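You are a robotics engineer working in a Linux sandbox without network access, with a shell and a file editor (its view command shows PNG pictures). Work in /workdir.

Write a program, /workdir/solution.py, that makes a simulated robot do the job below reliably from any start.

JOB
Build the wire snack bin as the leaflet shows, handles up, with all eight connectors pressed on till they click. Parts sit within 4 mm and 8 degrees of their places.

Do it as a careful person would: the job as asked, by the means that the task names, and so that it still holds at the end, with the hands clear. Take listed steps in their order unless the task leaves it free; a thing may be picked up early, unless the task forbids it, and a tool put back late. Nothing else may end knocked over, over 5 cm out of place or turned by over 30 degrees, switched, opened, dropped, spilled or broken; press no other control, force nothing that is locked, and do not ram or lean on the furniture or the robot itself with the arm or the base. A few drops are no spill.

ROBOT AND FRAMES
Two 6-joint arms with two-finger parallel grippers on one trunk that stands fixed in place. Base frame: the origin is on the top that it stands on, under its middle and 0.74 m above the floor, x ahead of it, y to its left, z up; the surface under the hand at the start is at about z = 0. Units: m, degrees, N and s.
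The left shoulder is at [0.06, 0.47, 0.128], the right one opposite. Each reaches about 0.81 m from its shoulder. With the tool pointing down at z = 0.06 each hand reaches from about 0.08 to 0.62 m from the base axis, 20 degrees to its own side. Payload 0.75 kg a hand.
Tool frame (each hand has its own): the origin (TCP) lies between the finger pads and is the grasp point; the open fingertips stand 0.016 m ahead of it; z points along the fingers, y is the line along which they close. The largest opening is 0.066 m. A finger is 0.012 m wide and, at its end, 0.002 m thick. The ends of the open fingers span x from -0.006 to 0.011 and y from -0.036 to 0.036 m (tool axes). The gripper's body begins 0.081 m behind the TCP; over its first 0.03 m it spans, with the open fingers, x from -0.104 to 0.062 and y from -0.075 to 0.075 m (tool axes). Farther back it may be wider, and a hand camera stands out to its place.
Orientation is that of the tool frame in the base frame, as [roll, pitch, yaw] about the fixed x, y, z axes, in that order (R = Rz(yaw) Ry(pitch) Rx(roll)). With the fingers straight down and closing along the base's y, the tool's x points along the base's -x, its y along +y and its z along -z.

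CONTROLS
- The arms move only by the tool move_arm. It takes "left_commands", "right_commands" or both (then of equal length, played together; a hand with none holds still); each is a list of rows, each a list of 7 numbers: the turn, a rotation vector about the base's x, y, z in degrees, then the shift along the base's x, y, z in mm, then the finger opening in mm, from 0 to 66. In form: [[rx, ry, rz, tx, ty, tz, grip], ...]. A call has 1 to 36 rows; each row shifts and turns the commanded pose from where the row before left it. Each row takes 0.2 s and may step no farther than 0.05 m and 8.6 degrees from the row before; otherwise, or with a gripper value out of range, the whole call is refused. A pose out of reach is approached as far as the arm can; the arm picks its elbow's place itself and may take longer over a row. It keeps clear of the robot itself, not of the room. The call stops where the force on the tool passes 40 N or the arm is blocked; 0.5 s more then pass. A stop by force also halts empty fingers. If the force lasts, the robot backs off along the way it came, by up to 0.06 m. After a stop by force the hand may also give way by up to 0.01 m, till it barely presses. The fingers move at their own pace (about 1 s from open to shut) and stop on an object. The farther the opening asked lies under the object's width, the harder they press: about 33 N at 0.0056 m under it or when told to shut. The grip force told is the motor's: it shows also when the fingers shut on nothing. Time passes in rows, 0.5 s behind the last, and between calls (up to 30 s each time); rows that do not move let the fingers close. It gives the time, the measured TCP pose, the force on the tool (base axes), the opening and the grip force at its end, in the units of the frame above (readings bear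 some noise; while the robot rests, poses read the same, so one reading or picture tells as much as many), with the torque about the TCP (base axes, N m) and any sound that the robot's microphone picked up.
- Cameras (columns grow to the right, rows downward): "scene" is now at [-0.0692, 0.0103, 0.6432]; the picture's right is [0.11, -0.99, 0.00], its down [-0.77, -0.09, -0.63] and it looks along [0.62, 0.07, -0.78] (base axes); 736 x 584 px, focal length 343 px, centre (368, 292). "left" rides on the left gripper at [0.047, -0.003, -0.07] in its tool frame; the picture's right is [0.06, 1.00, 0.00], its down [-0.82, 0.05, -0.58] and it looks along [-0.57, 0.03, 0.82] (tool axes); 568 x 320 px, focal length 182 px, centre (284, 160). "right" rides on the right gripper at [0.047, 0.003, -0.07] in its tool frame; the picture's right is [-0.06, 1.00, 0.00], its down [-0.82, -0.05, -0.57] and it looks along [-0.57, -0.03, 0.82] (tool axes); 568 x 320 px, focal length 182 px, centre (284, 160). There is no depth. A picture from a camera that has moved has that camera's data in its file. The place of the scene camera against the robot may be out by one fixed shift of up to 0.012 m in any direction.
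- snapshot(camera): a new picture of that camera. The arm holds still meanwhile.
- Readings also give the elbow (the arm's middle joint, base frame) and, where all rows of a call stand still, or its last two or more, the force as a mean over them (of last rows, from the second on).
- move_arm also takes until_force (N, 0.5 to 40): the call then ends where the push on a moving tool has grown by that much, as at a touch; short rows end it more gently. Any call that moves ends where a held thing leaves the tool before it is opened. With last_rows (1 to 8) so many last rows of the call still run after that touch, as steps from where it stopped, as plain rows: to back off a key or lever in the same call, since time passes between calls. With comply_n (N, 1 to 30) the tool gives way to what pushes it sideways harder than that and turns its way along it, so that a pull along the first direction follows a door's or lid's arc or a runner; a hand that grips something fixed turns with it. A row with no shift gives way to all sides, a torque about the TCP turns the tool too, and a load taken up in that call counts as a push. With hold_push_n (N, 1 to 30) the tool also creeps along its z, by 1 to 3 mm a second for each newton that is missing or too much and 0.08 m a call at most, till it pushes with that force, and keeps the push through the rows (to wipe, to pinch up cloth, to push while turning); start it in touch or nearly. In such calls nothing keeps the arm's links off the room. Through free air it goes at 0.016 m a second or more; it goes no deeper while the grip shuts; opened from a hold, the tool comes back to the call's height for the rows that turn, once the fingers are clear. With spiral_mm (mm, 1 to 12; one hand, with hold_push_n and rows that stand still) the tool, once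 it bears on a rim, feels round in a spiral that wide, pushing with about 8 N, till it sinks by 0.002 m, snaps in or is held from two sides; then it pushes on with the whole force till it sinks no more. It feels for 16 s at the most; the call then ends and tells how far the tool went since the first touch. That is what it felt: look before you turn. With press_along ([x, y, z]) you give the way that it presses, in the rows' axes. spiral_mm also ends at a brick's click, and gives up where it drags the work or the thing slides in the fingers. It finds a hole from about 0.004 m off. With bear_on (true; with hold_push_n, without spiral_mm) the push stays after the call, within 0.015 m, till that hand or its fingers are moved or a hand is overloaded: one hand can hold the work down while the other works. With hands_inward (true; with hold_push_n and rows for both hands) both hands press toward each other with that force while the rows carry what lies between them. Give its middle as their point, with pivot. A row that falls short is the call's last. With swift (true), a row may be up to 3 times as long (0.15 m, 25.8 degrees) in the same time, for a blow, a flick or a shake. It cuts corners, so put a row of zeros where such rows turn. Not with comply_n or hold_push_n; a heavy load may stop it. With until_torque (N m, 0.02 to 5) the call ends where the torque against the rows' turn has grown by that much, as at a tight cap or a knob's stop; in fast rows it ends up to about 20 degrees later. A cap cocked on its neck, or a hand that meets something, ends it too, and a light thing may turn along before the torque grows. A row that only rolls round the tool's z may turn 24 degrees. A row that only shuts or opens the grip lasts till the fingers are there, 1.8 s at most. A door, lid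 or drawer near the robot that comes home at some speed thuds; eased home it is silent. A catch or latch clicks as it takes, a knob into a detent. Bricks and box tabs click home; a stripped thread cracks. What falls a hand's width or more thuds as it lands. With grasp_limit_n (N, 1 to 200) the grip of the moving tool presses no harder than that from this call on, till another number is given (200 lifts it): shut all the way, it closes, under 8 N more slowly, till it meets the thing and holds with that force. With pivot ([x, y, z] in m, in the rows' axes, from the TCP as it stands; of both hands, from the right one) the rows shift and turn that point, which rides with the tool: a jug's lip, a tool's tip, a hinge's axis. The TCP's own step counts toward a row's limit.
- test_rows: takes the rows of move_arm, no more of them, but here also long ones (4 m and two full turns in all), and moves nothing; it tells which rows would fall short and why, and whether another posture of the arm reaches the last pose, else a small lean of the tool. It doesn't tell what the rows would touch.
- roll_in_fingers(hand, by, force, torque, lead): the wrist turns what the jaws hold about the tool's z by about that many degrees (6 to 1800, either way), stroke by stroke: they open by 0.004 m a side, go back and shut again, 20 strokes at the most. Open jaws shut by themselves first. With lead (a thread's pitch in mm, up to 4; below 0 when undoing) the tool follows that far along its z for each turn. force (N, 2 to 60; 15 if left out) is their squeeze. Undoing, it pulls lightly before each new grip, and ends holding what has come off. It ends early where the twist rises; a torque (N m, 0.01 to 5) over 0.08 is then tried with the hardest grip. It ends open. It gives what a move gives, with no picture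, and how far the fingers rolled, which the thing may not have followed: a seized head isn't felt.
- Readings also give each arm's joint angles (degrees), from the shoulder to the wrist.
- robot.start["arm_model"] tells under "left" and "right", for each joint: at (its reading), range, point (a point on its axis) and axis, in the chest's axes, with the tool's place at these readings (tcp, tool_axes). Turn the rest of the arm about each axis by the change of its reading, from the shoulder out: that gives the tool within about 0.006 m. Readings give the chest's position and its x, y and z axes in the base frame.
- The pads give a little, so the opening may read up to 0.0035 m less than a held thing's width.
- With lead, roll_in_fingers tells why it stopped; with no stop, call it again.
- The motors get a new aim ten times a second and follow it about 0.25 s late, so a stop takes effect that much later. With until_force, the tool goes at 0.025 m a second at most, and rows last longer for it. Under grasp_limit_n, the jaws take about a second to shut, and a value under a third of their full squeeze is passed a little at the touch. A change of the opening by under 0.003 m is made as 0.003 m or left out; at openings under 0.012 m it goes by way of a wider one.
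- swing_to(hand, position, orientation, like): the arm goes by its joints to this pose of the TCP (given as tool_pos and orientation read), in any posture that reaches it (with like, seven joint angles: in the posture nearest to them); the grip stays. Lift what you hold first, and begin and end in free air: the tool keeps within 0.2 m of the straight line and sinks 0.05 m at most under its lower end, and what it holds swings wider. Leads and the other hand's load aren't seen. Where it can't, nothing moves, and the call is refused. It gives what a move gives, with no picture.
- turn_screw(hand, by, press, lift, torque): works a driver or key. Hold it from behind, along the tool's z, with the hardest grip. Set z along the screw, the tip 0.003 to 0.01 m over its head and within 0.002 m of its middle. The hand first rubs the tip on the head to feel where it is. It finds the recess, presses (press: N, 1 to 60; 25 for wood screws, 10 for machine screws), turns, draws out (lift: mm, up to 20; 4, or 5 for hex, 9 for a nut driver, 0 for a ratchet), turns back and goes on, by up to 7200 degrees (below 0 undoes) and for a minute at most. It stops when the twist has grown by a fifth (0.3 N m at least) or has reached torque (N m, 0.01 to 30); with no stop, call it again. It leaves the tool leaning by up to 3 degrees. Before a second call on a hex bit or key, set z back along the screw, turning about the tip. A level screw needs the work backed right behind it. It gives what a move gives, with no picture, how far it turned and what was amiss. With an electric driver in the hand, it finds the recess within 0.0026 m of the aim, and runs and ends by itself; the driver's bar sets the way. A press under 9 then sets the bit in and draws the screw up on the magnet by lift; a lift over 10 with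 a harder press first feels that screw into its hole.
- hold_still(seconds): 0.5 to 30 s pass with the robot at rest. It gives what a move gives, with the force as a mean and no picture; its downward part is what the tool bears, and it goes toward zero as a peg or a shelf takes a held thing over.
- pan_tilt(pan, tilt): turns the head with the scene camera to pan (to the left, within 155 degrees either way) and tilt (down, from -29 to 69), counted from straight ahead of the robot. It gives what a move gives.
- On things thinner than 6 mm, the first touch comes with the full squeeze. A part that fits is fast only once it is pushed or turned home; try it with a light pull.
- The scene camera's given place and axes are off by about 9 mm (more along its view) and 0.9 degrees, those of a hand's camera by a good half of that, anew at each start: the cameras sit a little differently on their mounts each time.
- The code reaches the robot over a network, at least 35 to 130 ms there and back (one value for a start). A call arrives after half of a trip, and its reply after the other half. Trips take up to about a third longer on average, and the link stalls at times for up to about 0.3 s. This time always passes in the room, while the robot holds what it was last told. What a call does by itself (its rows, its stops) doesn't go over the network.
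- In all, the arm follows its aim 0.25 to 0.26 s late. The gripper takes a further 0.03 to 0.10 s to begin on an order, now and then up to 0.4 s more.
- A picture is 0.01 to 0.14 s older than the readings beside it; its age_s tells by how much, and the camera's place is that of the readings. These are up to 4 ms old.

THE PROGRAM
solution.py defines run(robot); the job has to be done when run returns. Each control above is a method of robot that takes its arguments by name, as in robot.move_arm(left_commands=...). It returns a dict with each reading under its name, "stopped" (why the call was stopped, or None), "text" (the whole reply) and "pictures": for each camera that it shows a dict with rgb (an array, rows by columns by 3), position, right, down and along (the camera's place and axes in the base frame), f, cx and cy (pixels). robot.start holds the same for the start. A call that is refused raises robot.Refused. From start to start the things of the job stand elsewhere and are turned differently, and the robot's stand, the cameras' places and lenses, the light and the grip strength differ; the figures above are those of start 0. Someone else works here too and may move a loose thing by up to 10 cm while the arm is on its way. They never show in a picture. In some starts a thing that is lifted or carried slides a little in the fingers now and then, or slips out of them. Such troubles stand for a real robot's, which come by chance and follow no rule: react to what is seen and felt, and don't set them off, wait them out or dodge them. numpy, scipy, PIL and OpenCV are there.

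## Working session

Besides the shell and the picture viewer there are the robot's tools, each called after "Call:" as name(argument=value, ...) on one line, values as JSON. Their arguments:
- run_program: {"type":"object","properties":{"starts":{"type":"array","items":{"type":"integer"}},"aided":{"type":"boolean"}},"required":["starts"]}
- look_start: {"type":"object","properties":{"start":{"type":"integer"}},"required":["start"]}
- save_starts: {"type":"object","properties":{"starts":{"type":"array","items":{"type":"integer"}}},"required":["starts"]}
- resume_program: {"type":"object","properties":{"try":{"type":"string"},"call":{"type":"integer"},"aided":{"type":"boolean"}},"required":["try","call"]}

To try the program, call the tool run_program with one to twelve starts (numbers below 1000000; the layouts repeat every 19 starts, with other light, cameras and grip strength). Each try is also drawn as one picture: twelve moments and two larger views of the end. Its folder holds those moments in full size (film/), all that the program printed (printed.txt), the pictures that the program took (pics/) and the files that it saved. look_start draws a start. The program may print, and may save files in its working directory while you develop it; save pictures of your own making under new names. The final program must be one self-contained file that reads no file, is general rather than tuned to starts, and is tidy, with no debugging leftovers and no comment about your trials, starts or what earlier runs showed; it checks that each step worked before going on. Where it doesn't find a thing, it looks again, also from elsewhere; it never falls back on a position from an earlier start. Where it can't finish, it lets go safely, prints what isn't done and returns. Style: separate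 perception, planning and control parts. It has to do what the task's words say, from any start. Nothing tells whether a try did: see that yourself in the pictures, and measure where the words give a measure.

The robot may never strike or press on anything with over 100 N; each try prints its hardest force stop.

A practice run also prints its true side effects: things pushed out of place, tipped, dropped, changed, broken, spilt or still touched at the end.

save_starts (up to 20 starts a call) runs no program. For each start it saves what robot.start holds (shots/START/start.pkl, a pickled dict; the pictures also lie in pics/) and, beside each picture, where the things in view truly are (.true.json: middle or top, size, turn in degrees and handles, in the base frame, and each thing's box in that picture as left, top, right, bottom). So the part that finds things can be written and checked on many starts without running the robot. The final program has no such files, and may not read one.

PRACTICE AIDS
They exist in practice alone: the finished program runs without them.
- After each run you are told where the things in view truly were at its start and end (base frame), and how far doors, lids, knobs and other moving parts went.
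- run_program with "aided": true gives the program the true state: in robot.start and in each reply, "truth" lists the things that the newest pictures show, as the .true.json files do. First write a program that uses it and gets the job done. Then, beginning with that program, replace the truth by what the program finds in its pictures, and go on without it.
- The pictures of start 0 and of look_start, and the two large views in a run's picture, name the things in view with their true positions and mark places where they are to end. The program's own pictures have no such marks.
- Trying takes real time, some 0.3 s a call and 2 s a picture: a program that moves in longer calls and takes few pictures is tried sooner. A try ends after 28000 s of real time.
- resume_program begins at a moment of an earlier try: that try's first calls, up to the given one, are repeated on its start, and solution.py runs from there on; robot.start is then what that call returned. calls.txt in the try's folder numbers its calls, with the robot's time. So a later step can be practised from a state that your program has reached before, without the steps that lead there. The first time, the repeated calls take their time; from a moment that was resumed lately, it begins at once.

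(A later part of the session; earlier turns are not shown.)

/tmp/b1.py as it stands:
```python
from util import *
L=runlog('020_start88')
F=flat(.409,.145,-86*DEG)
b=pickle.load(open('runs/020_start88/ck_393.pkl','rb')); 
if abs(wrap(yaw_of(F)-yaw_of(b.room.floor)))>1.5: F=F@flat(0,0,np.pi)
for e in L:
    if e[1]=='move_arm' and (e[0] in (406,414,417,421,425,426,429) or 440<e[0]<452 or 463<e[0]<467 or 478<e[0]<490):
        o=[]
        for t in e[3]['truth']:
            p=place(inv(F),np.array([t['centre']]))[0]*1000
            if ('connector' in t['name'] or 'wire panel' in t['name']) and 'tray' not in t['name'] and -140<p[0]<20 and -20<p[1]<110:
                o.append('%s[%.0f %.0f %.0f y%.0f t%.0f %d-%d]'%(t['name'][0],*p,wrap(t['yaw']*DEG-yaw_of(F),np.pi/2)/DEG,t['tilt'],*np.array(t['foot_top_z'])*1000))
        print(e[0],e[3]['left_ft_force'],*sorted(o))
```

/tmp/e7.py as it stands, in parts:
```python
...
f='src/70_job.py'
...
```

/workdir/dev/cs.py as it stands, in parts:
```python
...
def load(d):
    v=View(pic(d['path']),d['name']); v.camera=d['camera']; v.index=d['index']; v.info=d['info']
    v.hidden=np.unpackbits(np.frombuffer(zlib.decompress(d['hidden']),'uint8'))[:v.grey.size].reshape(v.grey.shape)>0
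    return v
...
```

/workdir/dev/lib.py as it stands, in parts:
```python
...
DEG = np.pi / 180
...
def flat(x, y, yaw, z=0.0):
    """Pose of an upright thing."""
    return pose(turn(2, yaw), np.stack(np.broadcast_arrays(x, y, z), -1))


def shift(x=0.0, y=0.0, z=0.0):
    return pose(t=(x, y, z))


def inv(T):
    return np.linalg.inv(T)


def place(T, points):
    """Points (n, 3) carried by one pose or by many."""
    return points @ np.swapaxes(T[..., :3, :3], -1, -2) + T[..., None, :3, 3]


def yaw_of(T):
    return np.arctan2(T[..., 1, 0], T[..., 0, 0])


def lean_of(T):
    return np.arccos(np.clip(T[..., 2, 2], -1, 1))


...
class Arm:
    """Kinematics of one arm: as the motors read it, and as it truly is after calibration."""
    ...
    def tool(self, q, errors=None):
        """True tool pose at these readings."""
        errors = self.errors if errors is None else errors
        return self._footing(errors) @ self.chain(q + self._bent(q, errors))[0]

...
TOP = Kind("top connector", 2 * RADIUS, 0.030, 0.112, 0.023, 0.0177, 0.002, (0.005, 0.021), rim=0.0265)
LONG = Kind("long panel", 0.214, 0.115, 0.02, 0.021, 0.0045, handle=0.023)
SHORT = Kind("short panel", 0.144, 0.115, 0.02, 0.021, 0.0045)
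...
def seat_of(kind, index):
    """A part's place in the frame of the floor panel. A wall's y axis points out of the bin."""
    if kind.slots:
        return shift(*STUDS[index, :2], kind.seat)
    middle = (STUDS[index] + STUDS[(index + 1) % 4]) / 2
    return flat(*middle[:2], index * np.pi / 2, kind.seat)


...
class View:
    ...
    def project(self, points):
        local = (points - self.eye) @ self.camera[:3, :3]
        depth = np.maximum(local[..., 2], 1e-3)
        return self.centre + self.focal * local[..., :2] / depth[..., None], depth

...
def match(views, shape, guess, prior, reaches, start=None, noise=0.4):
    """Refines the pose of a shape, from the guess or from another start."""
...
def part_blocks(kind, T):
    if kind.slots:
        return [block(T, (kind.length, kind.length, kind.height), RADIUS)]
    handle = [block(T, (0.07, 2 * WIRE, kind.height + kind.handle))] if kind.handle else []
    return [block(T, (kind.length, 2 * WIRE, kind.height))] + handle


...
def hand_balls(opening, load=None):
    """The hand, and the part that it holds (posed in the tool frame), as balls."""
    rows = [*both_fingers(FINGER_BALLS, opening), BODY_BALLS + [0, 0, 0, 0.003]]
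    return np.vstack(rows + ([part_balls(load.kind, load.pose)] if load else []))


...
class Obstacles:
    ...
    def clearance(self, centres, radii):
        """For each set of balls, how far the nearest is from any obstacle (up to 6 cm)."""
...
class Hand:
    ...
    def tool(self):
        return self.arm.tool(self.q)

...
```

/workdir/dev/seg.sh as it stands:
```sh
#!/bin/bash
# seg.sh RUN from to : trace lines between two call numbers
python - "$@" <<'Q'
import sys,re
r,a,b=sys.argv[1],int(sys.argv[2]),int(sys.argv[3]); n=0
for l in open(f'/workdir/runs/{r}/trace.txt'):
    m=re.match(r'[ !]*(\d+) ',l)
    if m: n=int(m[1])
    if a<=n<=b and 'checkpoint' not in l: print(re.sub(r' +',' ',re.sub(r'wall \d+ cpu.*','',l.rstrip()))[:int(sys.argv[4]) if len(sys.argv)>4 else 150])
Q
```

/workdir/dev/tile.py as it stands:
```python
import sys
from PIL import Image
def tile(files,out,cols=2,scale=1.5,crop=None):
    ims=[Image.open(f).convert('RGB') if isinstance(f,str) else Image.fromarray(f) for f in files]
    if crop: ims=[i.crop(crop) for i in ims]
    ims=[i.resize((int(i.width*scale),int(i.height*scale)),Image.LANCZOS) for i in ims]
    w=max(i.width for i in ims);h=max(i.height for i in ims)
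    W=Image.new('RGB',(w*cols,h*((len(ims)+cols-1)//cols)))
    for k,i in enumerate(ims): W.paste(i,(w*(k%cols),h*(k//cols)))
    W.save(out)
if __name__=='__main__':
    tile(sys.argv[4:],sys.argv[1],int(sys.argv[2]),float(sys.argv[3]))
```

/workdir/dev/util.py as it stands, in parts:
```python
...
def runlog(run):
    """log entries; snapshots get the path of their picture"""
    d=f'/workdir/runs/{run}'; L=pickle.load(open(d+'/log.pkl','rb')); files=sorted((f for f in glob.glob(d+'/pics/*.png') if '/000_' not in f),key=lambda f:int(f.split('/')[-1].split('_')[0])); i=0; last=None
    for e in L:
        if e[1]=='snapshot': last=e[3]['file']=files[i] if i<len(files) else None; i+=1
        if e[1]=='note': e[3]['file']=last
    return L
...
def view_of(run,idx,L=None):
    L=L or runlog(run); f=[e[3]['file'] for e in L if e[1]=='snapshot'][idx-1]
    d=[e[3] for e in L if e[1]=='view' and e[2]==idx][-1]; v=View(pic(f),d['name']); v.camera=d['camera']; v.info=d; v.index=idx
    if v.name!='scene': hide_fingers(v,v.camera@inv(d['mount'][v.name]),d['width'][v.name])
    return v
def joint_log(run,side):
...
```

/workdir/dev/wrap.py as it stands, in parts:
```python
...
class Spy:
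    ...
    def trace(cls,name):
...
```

```bash
cd /workdir; sed -i "s#open('runs/020_start88/ck_393.pkl','rb')#open(sorted(glob.glob('runs/020_start88/ck_3*'))[-1],'rb')#" /tmp/b1.py; dev/py /tmp/b1.py
```

```text
414 [0.9, -3.6, 2.9] f[-109 75 24 y0 t0 6-41] l[2 75 89 y0 t1 20-158] s[-108 -1 77 y0 t1 20-135] t[-108 76 138 y2 t2 122-154]
417 [-5.1, 5.1, 11.2] f[-109 74 24 y0 t0 6-41] l[2 75 89 y0 t1 20-158] s[-109 -1 77 y0 t1 20-135] t[-111 76 137 y2 t1 121-152]
421 [1.3, -0.4, 16.7] f[-109 74 23 y0 t0 6-41] l[2 75 89 y0 t1 20-158] s[-109 -1 77 y0 t0 20-135] t[-110 76 134 y1 t3 118-150]
425 [2.8, -4.8, 24.3] f[-109 75 23 y0 t0 6-41] l[2 76 89 y0 t2 20-158] s[-108 -0 78 y0 t1 20-136] t[-108 77 128 y3 t2 112-144]
426 [2.4, -2.9, 28.5] f[-109 75 23 y0 t0 6-41] l[2 77 89 y0 t2 20-158] s[-107 -1 78 y0 t1 20-137] t[-107 78 128 y2 t2 112-143]
429 [-0.4, 1.2, -1.2] f[-109 75 24 y0 t0 6-41] l[2 76 89 y0 t1 20-158] s[-108 -0 78 y0 t1 20-135] t[-108 77 128 y1 t1 113-144]
441 [3.2, -0.6, 29.9] f[-109 75 23 y0 t0 6-41] l[-2 74 94 y0 t3 20-168] s[-111 -0 77 y0 t3 20-135] t[-114 74 128 y0 t3 111-144]
442 [1.5, 0.4, 34.4] f[-109 75 23 y0 t0 6-41] l[-2 74 94 y0 t3 20-168] s[-111 -0 77 y0 t3 20-135] t[-114 74 128 y0 t3 111-144]
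443 [0.5, 2.0, 27.0] f[-109 75 23 y0 t0 6-41] l[-2 74 94 y0 t3 20-168] s[-111 -0 77 y0 t3 20-135] t[-114 74 128 y0 t3 111-144]
444 [0.5, 4.0, 20.9] f[-109 75 23 y0 t0 6-41] l[-1 74 92 y0 t2 20-165] s[-110 -0 77 y0 t2 20-135] t[-113 74 128 y0 t4 112-145]
445 [1.5, -0.3, 24.5] f[-109 75 23 y0 t0 6-41] l[-1 74 92 y0 t2 20-165] s[-111 -0 77 y0 t2 20-135] t[-113 74 128 y-1 t3 112-144]
446 [1.8, -0.1, 26.4] f[-109 75 23 y0 t0 6-41] l[-1 74 92 y0 t2 20-164] s[-110 -0 77 y0 t2 20-135] t[-113 74 128 y-1 t3 112-144]
447 [0.8, 1.3, 23.2] f[-109 75 23 y0 t0 6-41] l[-2 74 93 y0 t2 20-166] s[-111 -0 77 y0 t3 20-135] t[-113 74 128 y-1 t3 112-144]
448 [2.5, -1.5, 26.2] f[-109 75 23 y0 t0 6-41] l[-3 74 94 y0 t3 20-169] s[-111 -0 77 y0 t3 20-135] t[-115 74 128 y0 t3 112-144]
449 [2.0, -0.8, 28.6] f[-109 75 23 y0 t0 6-41] l[-3 75 94 y0 t3 20-169] s[-111 -0 77 y0 t3 20-135] t[-115 75 128 y0 t3 112-144]
450 [1.2, 0.3, 23.7] f[-109 75 23 y0 t0 6-41] l[-1 74 92 y0 t2 20-165] s[-111 -0 77 y0 t2 20-135] t[-113 75 128 y0 t2 112-144]
451 [1.9, -0.2, 22.7] f[-109 75 23 y0 t0 6-41] l[-1 75 92 y0 t2 20-164] s[-110 -0 77 y0 t2 20-135] t[-112 75 128 y0 t2 112-144]
464 [2.6, 1.1, 27.3] f[-109 75 23 y0 t0 6-41] l[-3 74 94 y0 t3 20-167] s[-112 -0 77 y0 t3 20-135] t[-115 74 128 y0 t3 112-144]
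465 [0.7, -0.1, 5.3] f[-109 75 24 y0 t0 6-41] l[-3 74 94 y0 t3 20-168] s[-112 -0 77 y0 t3 20-135] t[-115 74 128 y0 t3 112-144]
466 [1.9, -1.6, 19.3] f[-109 75 23 y0 t0 6-41] l[-3 74 94 y0 t3 20-167] s[-112 -0 77 y0 t3 20-135] t[-114 74 128 y0 t3 112-144]
479 [3.8, -1.0, 31.5] f[-109 75 23 y0 t0 6-41] l[-3 74 94 y0 t3 20-169] s[-112 -0 77 y0 t4 20-135] t[-116 74 128 y0 t4 111-144]
480 [2.3, 0.8, 34.1] f[-109 75 23 y0 t0 6-41] l[-3 74 94 y0 t3 20-169] s[-112 -0 77 y0 t4 20-135] t[-115 74 128 y0 t4 111-144]
481 [4.7, -1.1, 28.6] f[-109 75 23 y0 t0 6-41] l[-3 74 94 y0 t3 20-168] s[-112 -0 77 y0 t3 20-135] t[-115 74 128 y0 t4 111-144]
482 [1.1, 2.5, 23.7] f[-109 75 23 y0 t0 6-41] l[-3 74 94 y0 t3 20-168] s[-112 -0 77 y0 t3 20-135] t[-115 74 128 y0 t4 111-144]
483 [2.8, 0.9, 24.7] f[-109 75 23 y0 t0 6-41] l[-4 74 95 y0 t3 20-170] s[-112 -0 77 y0 t4 20-135] t[-116 74 128 y-1 t4 111-145]
484 [1.0, 0.7, 25.3] f[-110 75 23 y0 t0 6-41] l[-4 74 94 y0 t3 20-169] s[-112 -0 77 y0 t3 20-135] t[-116 74 128 y-1 t4 111-145]
485 [2.0, 0.3, 23.6] f[-110 75 23 y0 t0 6-41] l[-4 74 95 y0 t4 20-171] s[-113 -0 77 y0 t4 20-135] t[-117 74 128 y0 t4 111-144]
486 [1.4, 0.2, 25.1] f[-110 75 23 y0 t0 6-41] l[-5 76 96 y0 t4 20-172] s[-113 -0 78 y0 t4 20-135] t[-118 75 128 y0 t4 112-144]
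487 [1.4, 1.1, 27.1] f[-110 75 23 y0 t0 6-41] l[-5 76 96 y0 t4 20-172] s[-113 -0 78 y0 t4 20-135] t[-118 75 128 y0 t4 111-144]
488 [1.2, 0.7, 28.7] f[-110 75 23 y0 t0 6-41] l[-5 76 95 y0 t4 20-171] s[-113 -0 77 y0 t4 20-135] t[-117 74 128 y-1 t3 112-144]
489 [1.4, 4.4, 17.6] f[-110 75 23 y0 t0 6-41] l[-4 75 94 y0 t3 20-168] s[-113 -0 77 y0 t4 20-135] t[-116 74 128 y-1 t3 112-144]
```

```bash
cd /workdir; cat > /tmp/b2.py <<'E'
from util import *
run='020_start88'; L=runlog(run); ims=[]
for idx in (86,88,89,91,93,94,96,98):
    v=view_of(run,idx,L); T=v.info['floor']@seat_of(TOP,1); p=(T@shift(z=.012))[None,:3,3]; uv,z=v.project(p); u,w=uv[0].astype(int); r=int(.045*v.focal/z[0])
    im=np.pad(v.rgb.astype('uint8'),((r,r),(r,r),(0,0)))[max(w,0):w+2*r,max(u,0):u+2*r]; ims.append(cv2.resize(im,(360,360),interpolation=cv2.INTER_CUBIC))
tile(ims,'/tmp/o.png',4,1)
E
dev/py /tmp/b2.py
```

```text
Traceback (most recent call last):
  File "/tmp/b2.py", line 5, in <module>
    im=np.pad(v.rgb.astype('uint8'),((r,r),(r,r),(0,0)))[max(w,0):w+2*r,max(u,0):u+2*r]; ims.append(cv2.resize(im,(360,360),interpolation=cv2.INTER_CUBIC))
                                                                                                    ~~~~~~~~~~^^^^^^^^^^^^^^^^^^^^^^^^^^^^^^^^^^^^^^^^^^^^
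cv2.error: OpenCV(4.12.0) /io/opencv/modules/imgproc/src/resize.cpp:4208: error: (-215:Assertion failed) !ssize.empty() in function 'resize'
```

View /tmp/o.png

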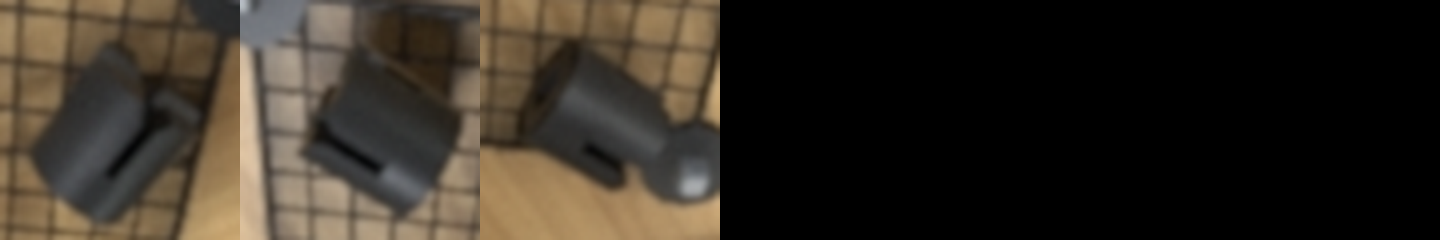

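```bash
cd /workdir; cat > dev/crops.py <<'E'
from util import *
def crops(run,idxs,point,size=.045,out='/tmp/o.png',cols=4,px=360):
    L=runlog(run); ims=[]
    for idx in idxs:
        v=view_of(run,idx,L); p=point(v); uv,z=v.project(np.array([p])); r=size*v.focal/z[0]; s=px/2/r
        M=np.array([[s,0,px/2-s*uv[0,0]],[0,s,px/2-s*uv[0,1]]]); im=cv2.warpAffine(v.rgb.astype('uint8'),M,(px,px),flags=cv2.INTER_CUBIC); cv2.putText(im,'#%d %s'%(idx,v.name),(4,14),0,.5,(0,255,255),1); ims.append(im)
    tile(ims,out,cols,1)
E
cat > /tmp/b2.py <<'E'
from crops import *
crops('020_start88',(86,88,89,91,93,94,96,98),lambda v:(v.info['floor']@seat_of(TOP,1)@shift(z=.012))[:3,3])
E
dev/py /tmp/b2.py
```

```text
(no output)
```

View /tmp/o.png

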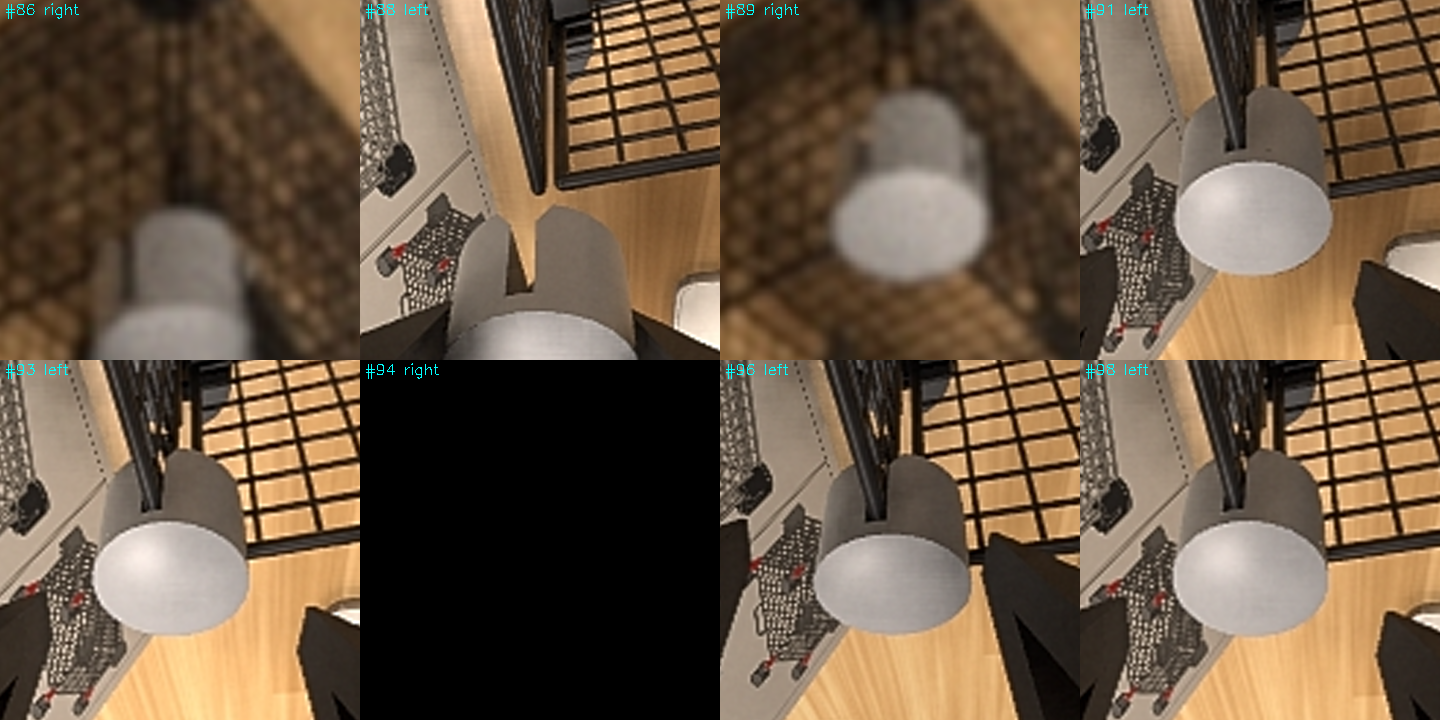

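```bash
cd /workdir; grep -E '^   ! ' runs/020_start88/trace.txt | cut -c1-60 | tr '\n' ';'; echo; for r in "378 391" "516 528" "548 558"; do bash dev/seg.sh 020_start88 $r | grep -E 'F \[|!|press' | cut -c1-110; echo; done
```

```text
   ! 66 heard: snap;   ! 107 heard: snap;   ! 139 heard: snap;   ! 164 heard: snap;   ! 384 heard: snap;   ! 465 stopped in row 1 (left hand): the force on the tool;   ! 521 heard: snap;   ! 556 heard: snap;
 378 [ 0.32 -0.19 0.35 -0.52 -1.16 9.7 ] F [ 1.6 -0.5 1. ] w 34.8 (0 -2 z9 t1 y0)
 379 [ 0.21 -0.14 0.42 -0.62 -1.05 5.93] F [ 0.6 -1.3 1.8] w 34.8 (0 -2 z5 t1 y0)
 380 [-0.01 -0.53 0.42 -0.13 -0.42 2.17] F [-0.8 -0.3 6.9] w 34.8 (0 -1 z1 t1 y0)
380 press
 381 [-0.22 -0.31 0.38 -0.65 -0.9 1.96] F [-0.2 -0.8 10.9] w 34.8 (0 -1 z1 t1 y0)
 382 [-0.16 -0.25 0.39 -1.17 -0.83 1.41] F [-0.7 -0.2 15.9] w 34.8 (-1 -1 z1 t1 y0)
 383 [-0.11 -0.32 0.5 -0.93 -0.68 1.21] F [ 0.6 -0.2 19.4] w 34.8 (-1 -1 z1 t1 y0)
 ! 384 heard: snap
 384 [ 0.3 -0.45 0.12 -2.45 -0.51 -0.42] F [ 1.2 -0.2 18.6] w 34.8 (-2 -1 z0 t1 y2)
 385 [ 0.24 -0.39 0.14 -2.64 -0.72 -0.43] F [ 1.6 -0.8 21.7] w 34.8 (-2 -1 z0 t1 y2)
 386 [ 0.36 -0.49 0.08 -2.62 -0.61 -0.33] F [1.5 0.3 0.1] w 34.8 (-3 -1 z0 t1 y2)
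 387 [ 0.31 -0.56 -0.05 -2.16 -0.62 0.01] F [-0.6 0.8 -1.9] w 34.8 (-2 -1 z0 t1 y2)
 388 [ 0.14 -0.67 0.16 -1.54 -0.91 0.28] F [-1.3 0. -1. ] w 34.8 (-2 -1 z1 t1 y2)
 389 [ 0.02 -0.75 0.26 -0.63 -0.72 0.56] F [-3.4 0.3 0.8] w 34.8 (-2 -2 z1 t0 y2)
 390 [-0.23 -0.92 0.26 0.37 -0.72 0.94] F [-1.9 -1.5 -0.9] w 34.8 (-1 -1 z1 t0 y2)
 391 [-0.54 -1.45 0.77 4.36 0.4 1.73] F [ 1.4 -1.3 1.1] w 47.8 (-1 -1 z0 t0 y2)

 516 [-0.9 -1.2 -0.16 -0.61 0.98 22.35] F [ 3.3 -1.7 -0.1] w 34.8 (-1 2 z22 t2 y1)
 517 [-1.07 -1.58 -0.1 -0.09 0.99 18.98] F [ 4. -1.8 0.8] w 34.8 (-1 2 z19 t3 y1)
 518 [-1.06 -1.55 -0.07 -1.05 1.45 15.24] F [ 3.7 -2.5 1.3] w 34.8 (-2 2 z15 t3 y1)
 519 [-0.34 0.21 -0.17 -2.13 1.8 5.29] F [-3.3 2.1 -0.8] w 34.8 (-2 2 z6 t1 y1)
 520 [-0.22 0.67 -0.14 -0.63 0.75 0.95] F [-2.7 2. -1.5] w 34.8 (-1 1 z1 t1 y1)
520 press
 ! 521 heard: snap
 521 [-0.51 0.26 -0.14 0.06 1.33 -0.86] F [ 1.4 -0.5 15.5] w 34.8 (-0 2 z0 t1 y1)
 522 [-0.73 -0.08 -0.14 0.03 1.45 -0.84] F [ 4.1 -1.2 22.5] w 34.8 (-1 2 z0 t1 y1)
 523 [-1.03 -0.38 -0.26 0.46 1.46 -0.56] F [ 1.5 -2.3 6.8] w 34.8 (-0 2 z0 t1 y1)
 524 [-1.01 -0.47 -0.21 0.54 1.53 -0.67] F [ 1.7 -0.7 5. ] w 34.8 (-0 2 z0 t1 y1)
 525 [-0.9 -0.52 -0.19 0.44 1.3 -0.62] F [3.3 0.1 4.8] w 34.8 (-0 2 z0 t1 y1)
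 526 [-0.72 -0.57 -0.19 0.03 0.95 -0.69] F [2.2 0.5 5. ] w 34.8 (-1 2 z0 t0 y1)
 527 [-0.64 -0.61 -0.25 0.04 0.96 -0.69] F [2.3 1.3 4.2] w 34.8 (-1 1 z0 t0 y1)
 528 [-0.98 -0.48 -0.25 -0.98 -0.86 -0.35] F [ 1.2 -1.1 1.5] w 47.8 (-1 1 z0 t0 y1)

 548 [ 0.04 0.14 0.24 0.46 0.03 18.89] F [ 4.9 -6.3 1. ] w 34.6 (1 1 z19 t1 y0)
 549 [-0.39 0.36 0.32 -0.22 -0.99 14.54] F [ 5.6 -5.4 1.7] w 34.6 (1 -0 z15 t1 y0)
 550 [-0.29 0.03 -0.1 1.21 0.45 10.07] F [ 5.4 -5.9 1.4] w 34.6 (2 2 z10 t1 y0)
 551 [-0.38 0.05 -0.01 0.77 0.93 5.93] F [ 4.8 -5.4 1.6] w 34.6 (2 2 z6 t1 y0)
 552 [-0.37 0.32 -0.39 -0.81 0.4 2.07] F [ 4.9 -5.3 0.9] w 34.6 (-0 2 z2 t1 y0)
 553 [-0.62 0.17 -0.33 -0.14 -0.17 1.5 ] F [ 4.7 -4.9 2.7] w 34.6 (1 1 z2 t1 y0)
553 press
 554 [-1.06 0.24 -0.06 -0.3 -1.09 0.33] F [ 0.5 0. 14.6] w 34.6 (1 1 z1 t1 y0)
 555 [-1.04 0.43 -0.07 -1.47 -0.72 0.47] F [ 2.9 -4.5 15.6] w 34.6 (-0 1 z1 t1 y0)
 ! 556 heard: snap
 556 [-0.98 0.34 -0.05 -1.49 -0.05 -0.29] F [ 1.3 -1.2 14.4] w 34.6 (-0 2 z0 t0 y0)
 557 [-1.15 0.21 0.03 -1.22 0.15 -0.46] F [ 8.1 -6. 18.7] w 34.6 (-1 2 z0 t0 y0)
 558 [-1.23 0.16 0.14 -1.35 0.48 -0.21] F [ 0.5 -0.2 -2.4] w 34.6 (-1 2 z0 t0 y0)
```

```bash
cd /workdir; cat dev/t_unsnapped.py | head -40; cat dev/t_press.py | head -30
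```

```text
import sys,pickle,re; sys.path.insert(0,'dev')
from util import *
def rel(truth,name):
    fl=[t for t in truth if 'floor' in t['name']]
    if not fl: return 'nofloor'
    F=flat(*fl[0]['centre'][:2],fl[0]['yaw']*DEG); o=['floor z%s t%s'%(fl[0]['foot_top_z'],fl[0]['tilt'])]
    for t in truth:
        p=place(inv(F),np.array([t['centre']]))[0]
        if name in t['name'] and 'tray' not in t['name'] and abs(p[0])<.14 and abs(p[1])<.11:
            o.append('[%.0f %.0f %.0f y%.0f t%.0f %s]'%(*p*1000,wrap(t['yaw']*DEG-yaw_of(F),np.pi/2)/DEG,t['tilt'],t['foot_top_z']))
    return ' '.join(o)
if __name__=='__main__':
  for run,calls in (('013_start22',(200,236,254,262)),('013_start23',(68,75,76,77,212,247)),('013_start21',(161,162,163,164,165,166,167,168))):
    for e in runlog(run):
        if e[1]=='snapshot' and e[0] in calls: print(run,e[0],rel(e[3]['truth'],'foot'))
import sys,pickle,re; sys.path.insert(0,'dev')
from util import *
for run in sys.argv[1:]:
    J={j[0]:j for j in joint_log(run,'left')}
    st=pickle.load(open(f'runs/{run}/start.pkl','rb')); A=Arm(st,'left')
    T=open(f'runs/{run}/trace.txt').read().split('\n'); kind=''
    for i,l in enumerate(T):
        if ' fit_connector' in l and 'TROUBLE' not in l: kind=l.split()[2]+l.split()[4]
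        if re.match(r'\d+ press',l) and kind.startswith(('top','foot')[int(__import__('os').environ.get('FOOT',0))]):
            n=int(l.split()[0]); m=next(int(x.split()[0]) for x in T[i+1:] if re.match(r'\d+ ',x))
            q0=J[n][2]; print(run,kind,'q',(q0/DEG).round(0),'pre aim-q',((J[n][1]-q0)/DEG).round(2))
            out=A.tool(q0)[:2,3]-A.shoulder[:2]; out/=norm(out); R=np.array([[*out,0],[-out[1],out[0],0],[0,0,1]])
            for k in range(n+1,min(m,n+4)+1):
                _,aim,q,F,_=J[k]
                print('   ',k,'dq',((q-q0)/DEG).round(2),'aim-q',((aim-q)/DEG).round(2),'rtz',(R@(A.tool(q)-A.tool(q0))[:3,3]*1000).round(1),'F',(R@F).round(0))
```

```bash
cd /workdir; cat > /tmp/b3.py <<'E'
from util import *
run='020_start88'; st=pickle.load(open(f'runs/{run}/start.pkl','rb')); A=Arm(st,'left')
for n,aim,q,F,rows in joint_log(run,'left'):
    if n in (408,409,410,416,417,418,419) or 433<=n<=444 or 460<=n<=465: print(n,'q',(q/DEG).round(1),'aim-q',((aim-q)/DEG).round(2),F,rows,(A.tool(q)[:3,3]*1000).round(1))
E
dev/py /tmp/b3.py
```

```text
408 q [-53.9  22.2  72.8 -10.7  68.8  54.1] aim-q [-0.31 -1.71 -0.06  1.04 -0.45 -0.82] [ 3.5 -3.7  1. ] 1 [340.4  26.4 167.6]
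409 q [-53.9  22.3  73.5 -10.7  68.   54.1] aim-q [-0.56 -1.71  0.13  1.04 -0.79 -0.59] [ 3.1 -4.5  0.9] 1 [340.5  26.5 163.9]
410 q [-54.   22.2  74.5 -10.7  66.8  54.4] aim-q [-0.6  -1.69 -0.04  1.03 -0.57 -0.58] [ 3.2 -3.4  1.2] 1 [340.4  26.  159.4]
416 q [-54.6  21.3  78.6 -10.9  61.5  55.2] aim-q [-0.22 -0.72  0.09  1.74 -0.42 -1.66] [ 0.9 -3.2  5.4] 1 [337.1  23.4 147.9]
417 q [-54.5  22.7  76.4 -11.   63.7  55.2] aim-q [ 0.11  1.78 -0.45  1.84  0.18 -1.65] [-5.1  5.1 11.2] 2 [338.1  21.3 146.5]
418 q [-54.5  22.8  76.5 -11.2  63.3  55.7] aim-q [-0.48  1.34  0.44  1.33 -0.06 -1.14] [ 0.6 -0.3 17. ] 1 [338.2  20.2 145.4]
419 q [-54.5  22.7  76.8 -11.3  63.1  56. ] aim-q [-0.5   1.58  0.34  1.45  0.13 -1.39] [ 1.6 -2.6 17. ] 1 [337.9  20.5 145.1]
434 q [-53.3  21.   73.  -10.   71.2  57. ] aim-q [-0.21  0.47 -1.22  1.02  0.3  -0.9 ] [-2.8  3.8 -2.2] 3 [341.1  38.5 175.3]
437 q [-53.7  22.6  73.7 -10.2  69.1  57.1] aim-q [-0.56  0.28  0.01  0.98 -0.39 -0.78] [ 0.5 -1.3  2.1] 2 [340.9  31.8 158.7]
438 q [-54.4  23.1  75.  -10.3  65.8  57.1] aim-q [-0.75  1.27  0.18  1.06 -0.3  -0.79] [1.  1.5 9.7] 3 [339.2  23.7 148.8]
439 q [-54.4  23.1  75.3 -10.7  65.   57.6] aim-q [-0.88  2.2   0.87  1.42 -0.36 -1.08] [ 0.9  0.3 21.7] 1 [339.3  21.7 148.4]
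440 q [-54.5  22.7  76.2 -10.9  63.6  58.2] aim-q [-0.87  3.56  1.    1.6   0.48 -1.55] [ 0.5  0.6 33.1] 1 [339.1  20.5 147.8]
441 q [-54.4  22.6  76.2 -10.7  63.4  58.6] aim-q [-0.95  3.59  0.99  1.41  0.65 -1.95] [ 3.2 -0.6 29.9] 1 [340.5  20.9 148.1]
442 q [-54.4  22.6  76.2 -10.7  63.5  58.6] aim-q [-0.78  4.47  1.39  1.76  0.73 -1.61] [ 1.5  0.4 34.4] 1 [340.3  21.2 148.2]
443 q [-54.4  22.6  76.2 -10.7  63.5  58.7] aim-q [-0.79  3.62  0.66  1.84  0.87 -1.72] [ 0.5  2.  27. ] 1 [340.3  21.2 148.3]
444 q [-54.4  22.6  76.1 -10.5  64.   58.7] aim-q [-0.81  3.36  0.56  1.68  0.48 -1.72] [ 0.5  4.  20.9] 1 [340.3  22.7 148.6]
460 q [-53.7  23.1  73.1 -10.3  69.5  56.5] aim-q [-0.63  0.07  0.3   1.16 -0.77 -0.68] [ 1.5 -0.8  1.4] 2 [341.4  30.6 156.7]
461 q [-54.5  23.5  74.4 -10.6  66.   56.8] aim-q [-0.72  0.98  0.57  1.18 -0.37 -0.82] [ 1.5 -1.  14.8] 3 [339.1  21.4 148.8]
462 q [-54.5  23.3  74.9 -10.8  65.4  57.1] aim-q [-0.78  2.02  1.13  1.33 -0.39 -1.  ] [ 0.1  2.2 19.6] 1 [338.9  21.1 148.6]
463 q [-54.5  23.   75.6 -11.   64.4  57.4] aim-q [-0.8   3.36  1.38  1.56  0.12 -1.23] [ 3.  -0.7 32.3] 1 [338.6  20.3 148. ]
464 q [-54.4  22.9  75.7 -10.7  64.2  57.6] aim-q [-0.89  3.46  1.28  1.25  0.33 -1.43] [ 2.6  1.1 27.3] 1 [340.3  21.2 148.4]
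465 q [-54.4  22.7  76.  -10.9  63.7  57.8] aim-q [ 0. -0.  0.  0. -0.  0.] [ 0.7 -0.1  5.3] 1 [340.2  20.8 148.7]
```

```bash
cd /workdir; cat > dev/t_fing.py <<'E'
from util import *
import re
rows=[]
for d in sorted(glob.glob('runs/017_*')+glob.glob('runs/02[0-9]_*')):
    if len(sys.argv)>1 and sys.argv[1] not in d: continue
    run=d.split('/')[-1]; L=runlog(run); V={e[2]:e[3] for e in L if e[1]=='view'}; T=open(d+'/trace.txt').read().split('\n'); corner=None
    for i,l in enumerate(T):
        m=re.match(r'(\d+) fit_connector (\w+) connector (\d)',l)
        if m: corner=int(m[3]) if m[2]=='top' else None
        m=re.match(r' *\d+ sight_held_connector left#(\d+)',l)
        if m: idx=int(m[1])
        if re.match(r'\d+ press',l) and corner is not None:
            v=V[idx]; held=v['load']['left'][1]; top=inv(v['floor'])@v['tool']['left']@held
            spin=flat(0,0,np.round(yaw_of(top)/(np.pi/2))*np.pi/2); tool=seat_of(TOP,corner)@spin@inv(held)
            hb=hand_balls(.036); cl=[Obstacles(part_blocks(k,seat_of(k,w)),table=False).clearance(place(tool,hb[:,:3])[None],hb[:,3])[0]*1000 for k,w in (((LONG,SHORT)[w%2],w) for w in sorted((corner,(corner-1)%4),key=lambda w:w%2))]
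            h=float(re.findall(r'-?\d+\.?\d*',T[i-1].split(']')[0])[6]); j=i+1; n=0
            while 'snap' not in T[j] and 'let_go' not in T[j]: j+=1; n+=1
            out=np.sign(seat_of(TOP,corner)[:2,3]); hd=tool[:2,2]*out
            rows.append((min(cl),run[:3]+run[-3:],corner,np.round(cl,1),round(np.arctan2(hd[1],hd[0])/DEG),round(180-lean_of(tool)/DEG),h,n)); corner=None
rows.sort(key=lambda r:r[0])
for r in rows[:22]: print(*r[1:])
print(np.percentile([r[0] for r in rows],[10,25,50,75]))
print('stalled',[r[1:] for r in rows if r[6]>3.5 and r[0]>rows[21][0]])
E
dev/py dev/t_fing.py
```

```text
Traceback (most recent call last):
  File "/workdir/dev/t_fing.py", line 16, in <module>
    h=float(re.findall(r'-?\d+\.?\d*',T[i-1].split(']')[0])[6]); j=i+1; n=0
            ~~~~~~~~~~~~~~~~~~~~~~~~~~~~~~~~~~~~~~~~~~~~~~~^^^
IndexError: list index out of range
```

```bash
cd /workdir; sed -i "s/h=float(re.findall(r'-?\\\\d+\\\\.?\\\\d\*',T\[i-1\].split('\]')\[0\])\[6\])/h=float([x for x in T[i-3:i] if ' F \[' in x][-1].split(']')[0].split()[-1])/" dev/t_fing.py; grep -n 'h=float' dev/t_fing.py | cut -c1-120; dev/py dev/t_fing.py
```

```text
16:            h=float([x for x in T[i-3:i] if ' F [' in x][-1].split(']')[0].split()[-1]); j=i+1; n=0Traceback (most recent call last):
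  File "/workdir/dev/t_fing.py", line 16, in <module>
    h=float([x for x in T[i-3:i] if ' F [' in x][-1].split(']')[0].split()[-1]); j=i+1; n=0
            ~~~~~~~~~~~~~~~~~~~~~~~~~~~~~~~~~~~~^^^^
IndexError: list index out of range
```

```bash
cd /workdir; sed -i "s/if re.match(r'\\\\d+ press',l) and corner is not None:/if re.match(r'\\\\d+ press',l) and corner is not None and ' F [' in ''.join(T[i-3:i]):/" dev/t_fing.py; dev/py dev/t_fing.py
```

```text
020t88 1 [13.6 -5.7] 14 20 10.38 10
020t81 3 [-1.5  7.7] 60 28 1.42 2
017t72 3 [-1.4  7.4] 60 36 2.11 3
017t78 2 [ 9.  -0.9] -149 20 5.44 2
020t88 2 [ 8.3 -0.6] 31 20 1.5 2
017t80 1 [-0.5  9. ] -120 20 8.79 3
017t64 2 [ 9.6 -0.5] 150 20 1.51 1
017t77 0 [9.1 0.4] 31 20 1.15 3
017t60 0 [0.5 2.6] 50 28 9.53 2
017t66 3 [5.4 0.5] 38 20 0.88 2
017t72 0 [5.8 0.6] 37 20 1.36 1
017t68 2 [5.8 0.7] 38 20 1.76 3
017t62 3 [5.7 0.8] 37 20 0.88 6
017t80 3 [1.  5.9] -127 20 1.92 2
020t85 3 [5.8 1. ] 38 20 1.64 2
017t72 2 [6.3 1. ] 38 20 0.54 3
017t65 1 [5.8 1.1] -141 19 1.77 2
017t65 3 [1.3 1.1] 45 28 1.96 4
017t80 2 [1.4 7.8] 127 20 6.64 4
020t82 3 [1.5 6.3] 52 21 1.59 1
017t67 0 [1.5 4.2] 128 28 1.88 4
020t81 2 [6.1 1.5] 37 20 1.01 2
[0.54 1.69 2.81 4.06]
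stalled [('020t84', 1, array([6.4, 1.7]), -142, 20, 17.48, 10), ('020t85', 1, array([6.6, 2. ]), -142, 20, 17.47, 10), ('017t72', 1, array([6.9, 2. ]), -143, 20, 3.55, 2), ('020t87', 2, array([2.3, 7.1]), -127, 20, 11.38, 3), ('020t81', 0, array([3.5, 4.8]), -45, 20, 4.2, 2), ('017t77', 2, array([5. , 5.1]), -136, 20, 3.55, 2), ('017t63', 2, array([5.1, 5.3]), -136, 20, 17.63, 10)]
```

```bash
cd /workdir; cat > /tmp/b4.py <<'E'
from util import *
for d in sorted(glob.glob('runs/020_*')):
    cks=sorted(glob.glob(d+'/ck_*'),key=lambda f:int(f.split('_')[-1][:-4]))
    room=pickle.load(open(cks[-3],'rb')).room; o=[]
    for (k,i),p in room.built.items():
        if not k.slots:
            T=inv(seat_of(k,i))@p.pose; o.append('%s%d %s'%(k.name[0],i,(T[:3,3]*1000).round(0).astype(int)))
    print(d[-2:],*o)
E
dev/py /tmp/b4.py; grep -n 'fit top connector 1' runs/020_start84/trace.txt runs/020_start85/trace.txt | cut -c1-70
```

```text
63 l0 [1 0 0] l2 [-1  0  0] s1 [0 0 0] s3 [-2 -3 -1]
80 l0 [ 0  0 -1] l2 [0 0 0] s3 [-1  0  0] s1 [-1 -1  0]
81 l0 [-1  1 -1] l2 [0 1 1] s1 [-1  1  0] s3 [ 0 -1  0]
82 l0 [1 0 0] l2 [-1  0  0] s1 [0 1 0] s3 [0 0 0]
83 l0 [0 0 0] l2 [-1  1  0] s1 [0 0 1] s3 [1 0 0]
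84 l0 [0 0 0] l2 [-1  1  1] s1 [ 1 -3 -3] s3 [ 1  1 -1]
85 l0 [1 0 0] l2 [-1  1  0] s1 [ 0  0 -2] s3 [ 0  1 -1]
86 l2 [1 0 1] l0 [0 0 0] s1 [0 0 0] s3 [ 1 -1  0]
87 l0 [ 0  1 -1] l2 [-1  0  0] s1 [-1  0  1] s3 [0 0 0]
88 l0 [-1  0  1] l2 [0 0 0] s3 [0 1 0] s1 [ 13  -2 -18]
89 l0 [-1  1  0] l2 [-1  1  1] s1 [-1  1  0] s3 [ 0 -1  0]
91 l0 [ 0  1 -1] l2 [-1  0  0] s1 [ 0 -1  1] s3 [1 0 0]
runs/020_start84/trace.txt:406:381 fit top connector 1 wall 861 cpu 35
runs/020_start85/trace.txt:406:382 fit top connector 1 wall 914 cpu 39
```

```bash
cd /workdir; bash dev/seg.sh 020_start84 389 425 | grep -vE 'sight_floor' | cut -c1-100; echo; bash dev/seg.sh 020_start85 390 412 | grep -vE 'sight_floor' | cut -c1-100
```

```text
389 lift left 
390 bring_in 1 
390 line_up 1 
 395 sight_held_connector left#79 True [-0.37 0.82 -0.64 0.03 -0.15 0.71]
 395 sight_wall True [ 0.25 -0.27 -0.51 2.41 1.13 -2.62]
 395 sight_wall True [ 0.15 0.13 0.03 -0.52 -0.57 0.62]
395 lower left 
 entry [ 1.73 -0.81]
 396 [ 0.16 0.09 -0.2 0.64 -1.44 33.31] F [ 0.5 -0.2 1.6] w 35.1 (1 -2 z33 t1 y0)
 397 [ 0.16 -0.01 -0.29 0.7 -1.06 31.13] F [-0.4 0.1 1. ] w 35.1 (1 -2 z31 t1 y0)
 398 [-0.13 0.08 0.16 1.78 -0.3 27.41] F [-0.2 -0.4 2.8] w 35.1 (2 -1 z27 t1 y0)
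398 sink left 
 399 [-0.1 0.09 0.19 2.07 -0.41 23.03] F [0.2 0.3 1.4] w 35.1 (2 -1 z23 t1 y0)
 400 [-0.39 -0.06 -0.05 1.72 -1.19 18.6 ] F [-3. -0.4 4.8] w 35.1 (2 -1 z18 t1 y0)
 401 [-0.44 0.01 -0.03 1.38 -1.33 17.95] F [-2.5 0.2 7. ] w 35.1 (1 -2 z18 t1 y0)
 402 [-0.53 -0.09 -0.39 1.23 -1.65 17.48] F [-6.3 2.9 14.9] w 35.1 (1 -2 z18 t1 y0)
402 press
 403 [ 0.12 0.65 -0.55 -1.33 0.45 10.89] F [-0.4 -0.3 2.4] w 35.1 (-1 -0 z11 t0 y0)
 404 [ 0.09 0.72 -0.6 -1.6 0.27 10.71] F [ 1.8 -2.1 -0.5] w 35.1 (-1 -0 z10 t1 y0)
404 sink left 
 405 [-0.26 0.16 -0.58 -0.32 -0.06 7.83] F [ 2.6 -0.8 0.2] w 35.1 (0 -0 z7 t1 y0)
 406 [-0.56 -0.22 -0.29 0.52 0.51 4.34] F [ 1.7 -2. 0.2] w 35.1 (1 -0 z4 t1 y0)
 407 [-1.08 -0.65 -0.01 0.89 -0.1 1.61] F [ 2.2 -1.1 6.6] w 35.1 (1 -0 z1 t2 y0)
407 press
 408 [-1.2 -0.75 -0.02 1.12 -0.28 1.2 ] F [-0.4 -0.7 12.3] w 35.1 (1 -0 z1 t2 y0)
 409 [-1.23 -0.74 0.08 1.06 -0.13 0.76] F [-1. 0.6 14.8] w 35.1 (1 -0 z1 t2 y0)
 410 [-1.21 -0.71 0.07 0.77 0.02 0.43] F [ 2.3 -1. 19.1] w 35.1 (1 -0 z1 t2 y0)
 ! 411 heard: snap
 411 [-1.05 -0.83 -0.53 0.5 0.7 -1.18] F [ 1.9 -0.9 19.5] w 35.1 (0 1 z0 t1 y0)
 412 [-1.05 -0.82 -0.53 0.45 0.71 -1.24] F [ 1. -0.5 22.1] w 35.1 (0 1 z0 t1 y0)
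 413 [-1.21 -0.87 -0.62 1.02 0.76 -0.88] F [ 0.3 -1.3 2.4] w 35.1 (0 1 z0 t1 y0)
413 square 
 414 [-1.18 -0.89 -0.6 0.94 0.67 -0.88] F [1.9 0.6 1.5] w 35.1 (0 1 z0 t1 y0)
 415 [-1.09 -0.99 -0.57 0.53 0.36 -0.66] F [1.9 0.1 1.8] w 35.1 (0 1 z0 t1 y0)
 416 [-1.05 -1.02 -0.59 0.37 0.18 -0.66] F [1.7 0.7 0.6] w 35.1 (0 -0 z0 t1 y0)
 417 [-0.94 -1.19 -0.53 0.35 -0.28 -0.63] F [ 3.5 -0.1 1.9] w 35.1 (0 -0 z0 t0 y0)
417 let_go left 
 418 [-1.35 -0.89 -0.79 -1.37 -2.42 -0.55] F [-0.1 -0.1 -0.9] w 48.1 (0 -0 z0 t0 y0)
 419 [ -1.97 -1.52 -0.93 -15.08 9.81 42.06] F [-0.4 0.2 -2.3] w 48.1 (0 -0 z0 t0 y0)
 BIN [-0.1 5.7 -1.4] f[-110 -75 24 y1 t0] f[-110 75 24 y2 t0] f[110 -75 24 y-0 t0] f[110 75 24 y-0 t
419 next_seat 
420 fit top connector 2 
420 fit_connector top connector 2 
420 fetch_connector top connector 
 422 sight_connector left#80 True [-0.15 0.02 -0.84 -0.05 0.73 0.14]
422 take left 

390 lift left 
391 bring_in 1 
391 line_up 1 
 396 sight_held_connector left#80 True [ 0.2 0.86 -0.18 0.52 0.01 -0.43]
 396 sight_wall True [ 0.3 -0.58 0.59 0.69 0.51 0.79]
 396 sight_wall True [-0.19 0.19 0.26 -0.98 0.18 -0.06]
396 lower left 
 entry [ 1.15 -0.33]
 397 [ 0.03 0.1 -0.15 -1.43 -0.41 34.67] F [ 3.1 -2.3 0.2] w 34.7 (-1 0 z34 t1 y0)
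 398 [-0.39 -0.77 -0.08 0.56 1.31 31.12] F [ 2.3 -2.6 1.3] w 34.7 (0 2 z31 t2 y0)
 399 [ 0.3 0.52 0.09 1.14 1.12 21.43] F [-0.6 0.3 0.9] w 34.7 (1 1 z21 t0 y0)
399 sink left 
 400 [ 0.38 0.63 0.01 1.49 0.65 20.16] F [-1.6 1.5 0.9] w 34.7 (1 1 z20 t0 y0)
 401 [-0.37 0.48 0.11 1.52 -1.42 17.74] F [-2.2 0.4 6.6] w 34.7 (2 -1 z18 t1 y0)
 402 [-0.9 0.01 -0.33 1.61 -2.36 17.47] F [-5.9 3.2 14.1] w 34.7 (2 -2 z17 t1 y0)
402 press
 403 [-0.53 0.61 -0.37 0.1 -1.51 12.79] F [0.3 0.2 1.6] w 34.7 (0 -1 z12 t1 y0)
 404 [-0.48 0.83 -0.32 -0.37 -1.39 12.08] F [ 1.4 -2.2 -0.4] w 34.7 (0 -1 z12 t1 y0)
404 sink left 
 405 [-0.33 0.01 -0.24 0.79 -0.98 9.52] F [ 2.5 -1.8 1.1] w 34.7 (1 -1 z9 t1 y0)
 406 [-0.3 -0. -0.23 -0.43 -0.71 6.53] F [ 3.5 -1.1 0.9] w 34.7 (0 -1 z6 t1 y0)
 407 [-0.22 -0.49 0.35 -0.38 -0.08 2.62] F [ 3.3 -1.5 0.9] w 34.7 (-1 0 z2 t1 y1)
 408 [-0.62 -1.14 0.26 -0.02 -0.29 1.71] F [ 2.4 -1.1 5.5] w 34.7 (0 0 z2 t2 y0)
408 press
 409 [-0.66 -1.17 0.39 -0.28 -0.56 1.14] F [ 1.7 -0.3 10.1] w 34.7 (-1 0 z1 t2 y1)
 410 [-0.68 -1.24 0.3 -0.22 -0.56 0.96] F [ 1.7 -0.3 14.1] w 34.7 (-1 0 z1 t2 y0)
 ! 411 heard: snap
 411 [-0.78 -1.08 0.4 -0.79 -0.65 0.17] F [-0.5 1.2 16.5] w 34.7 (-1 0 z0 t1 y1)
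 412 [-0.77 -1.06 0.4 -1.04 -0.51 -0.11] F [ 1.6 0.2 21.1] w 34.7 (-1 0 z0 t1 y1)
```

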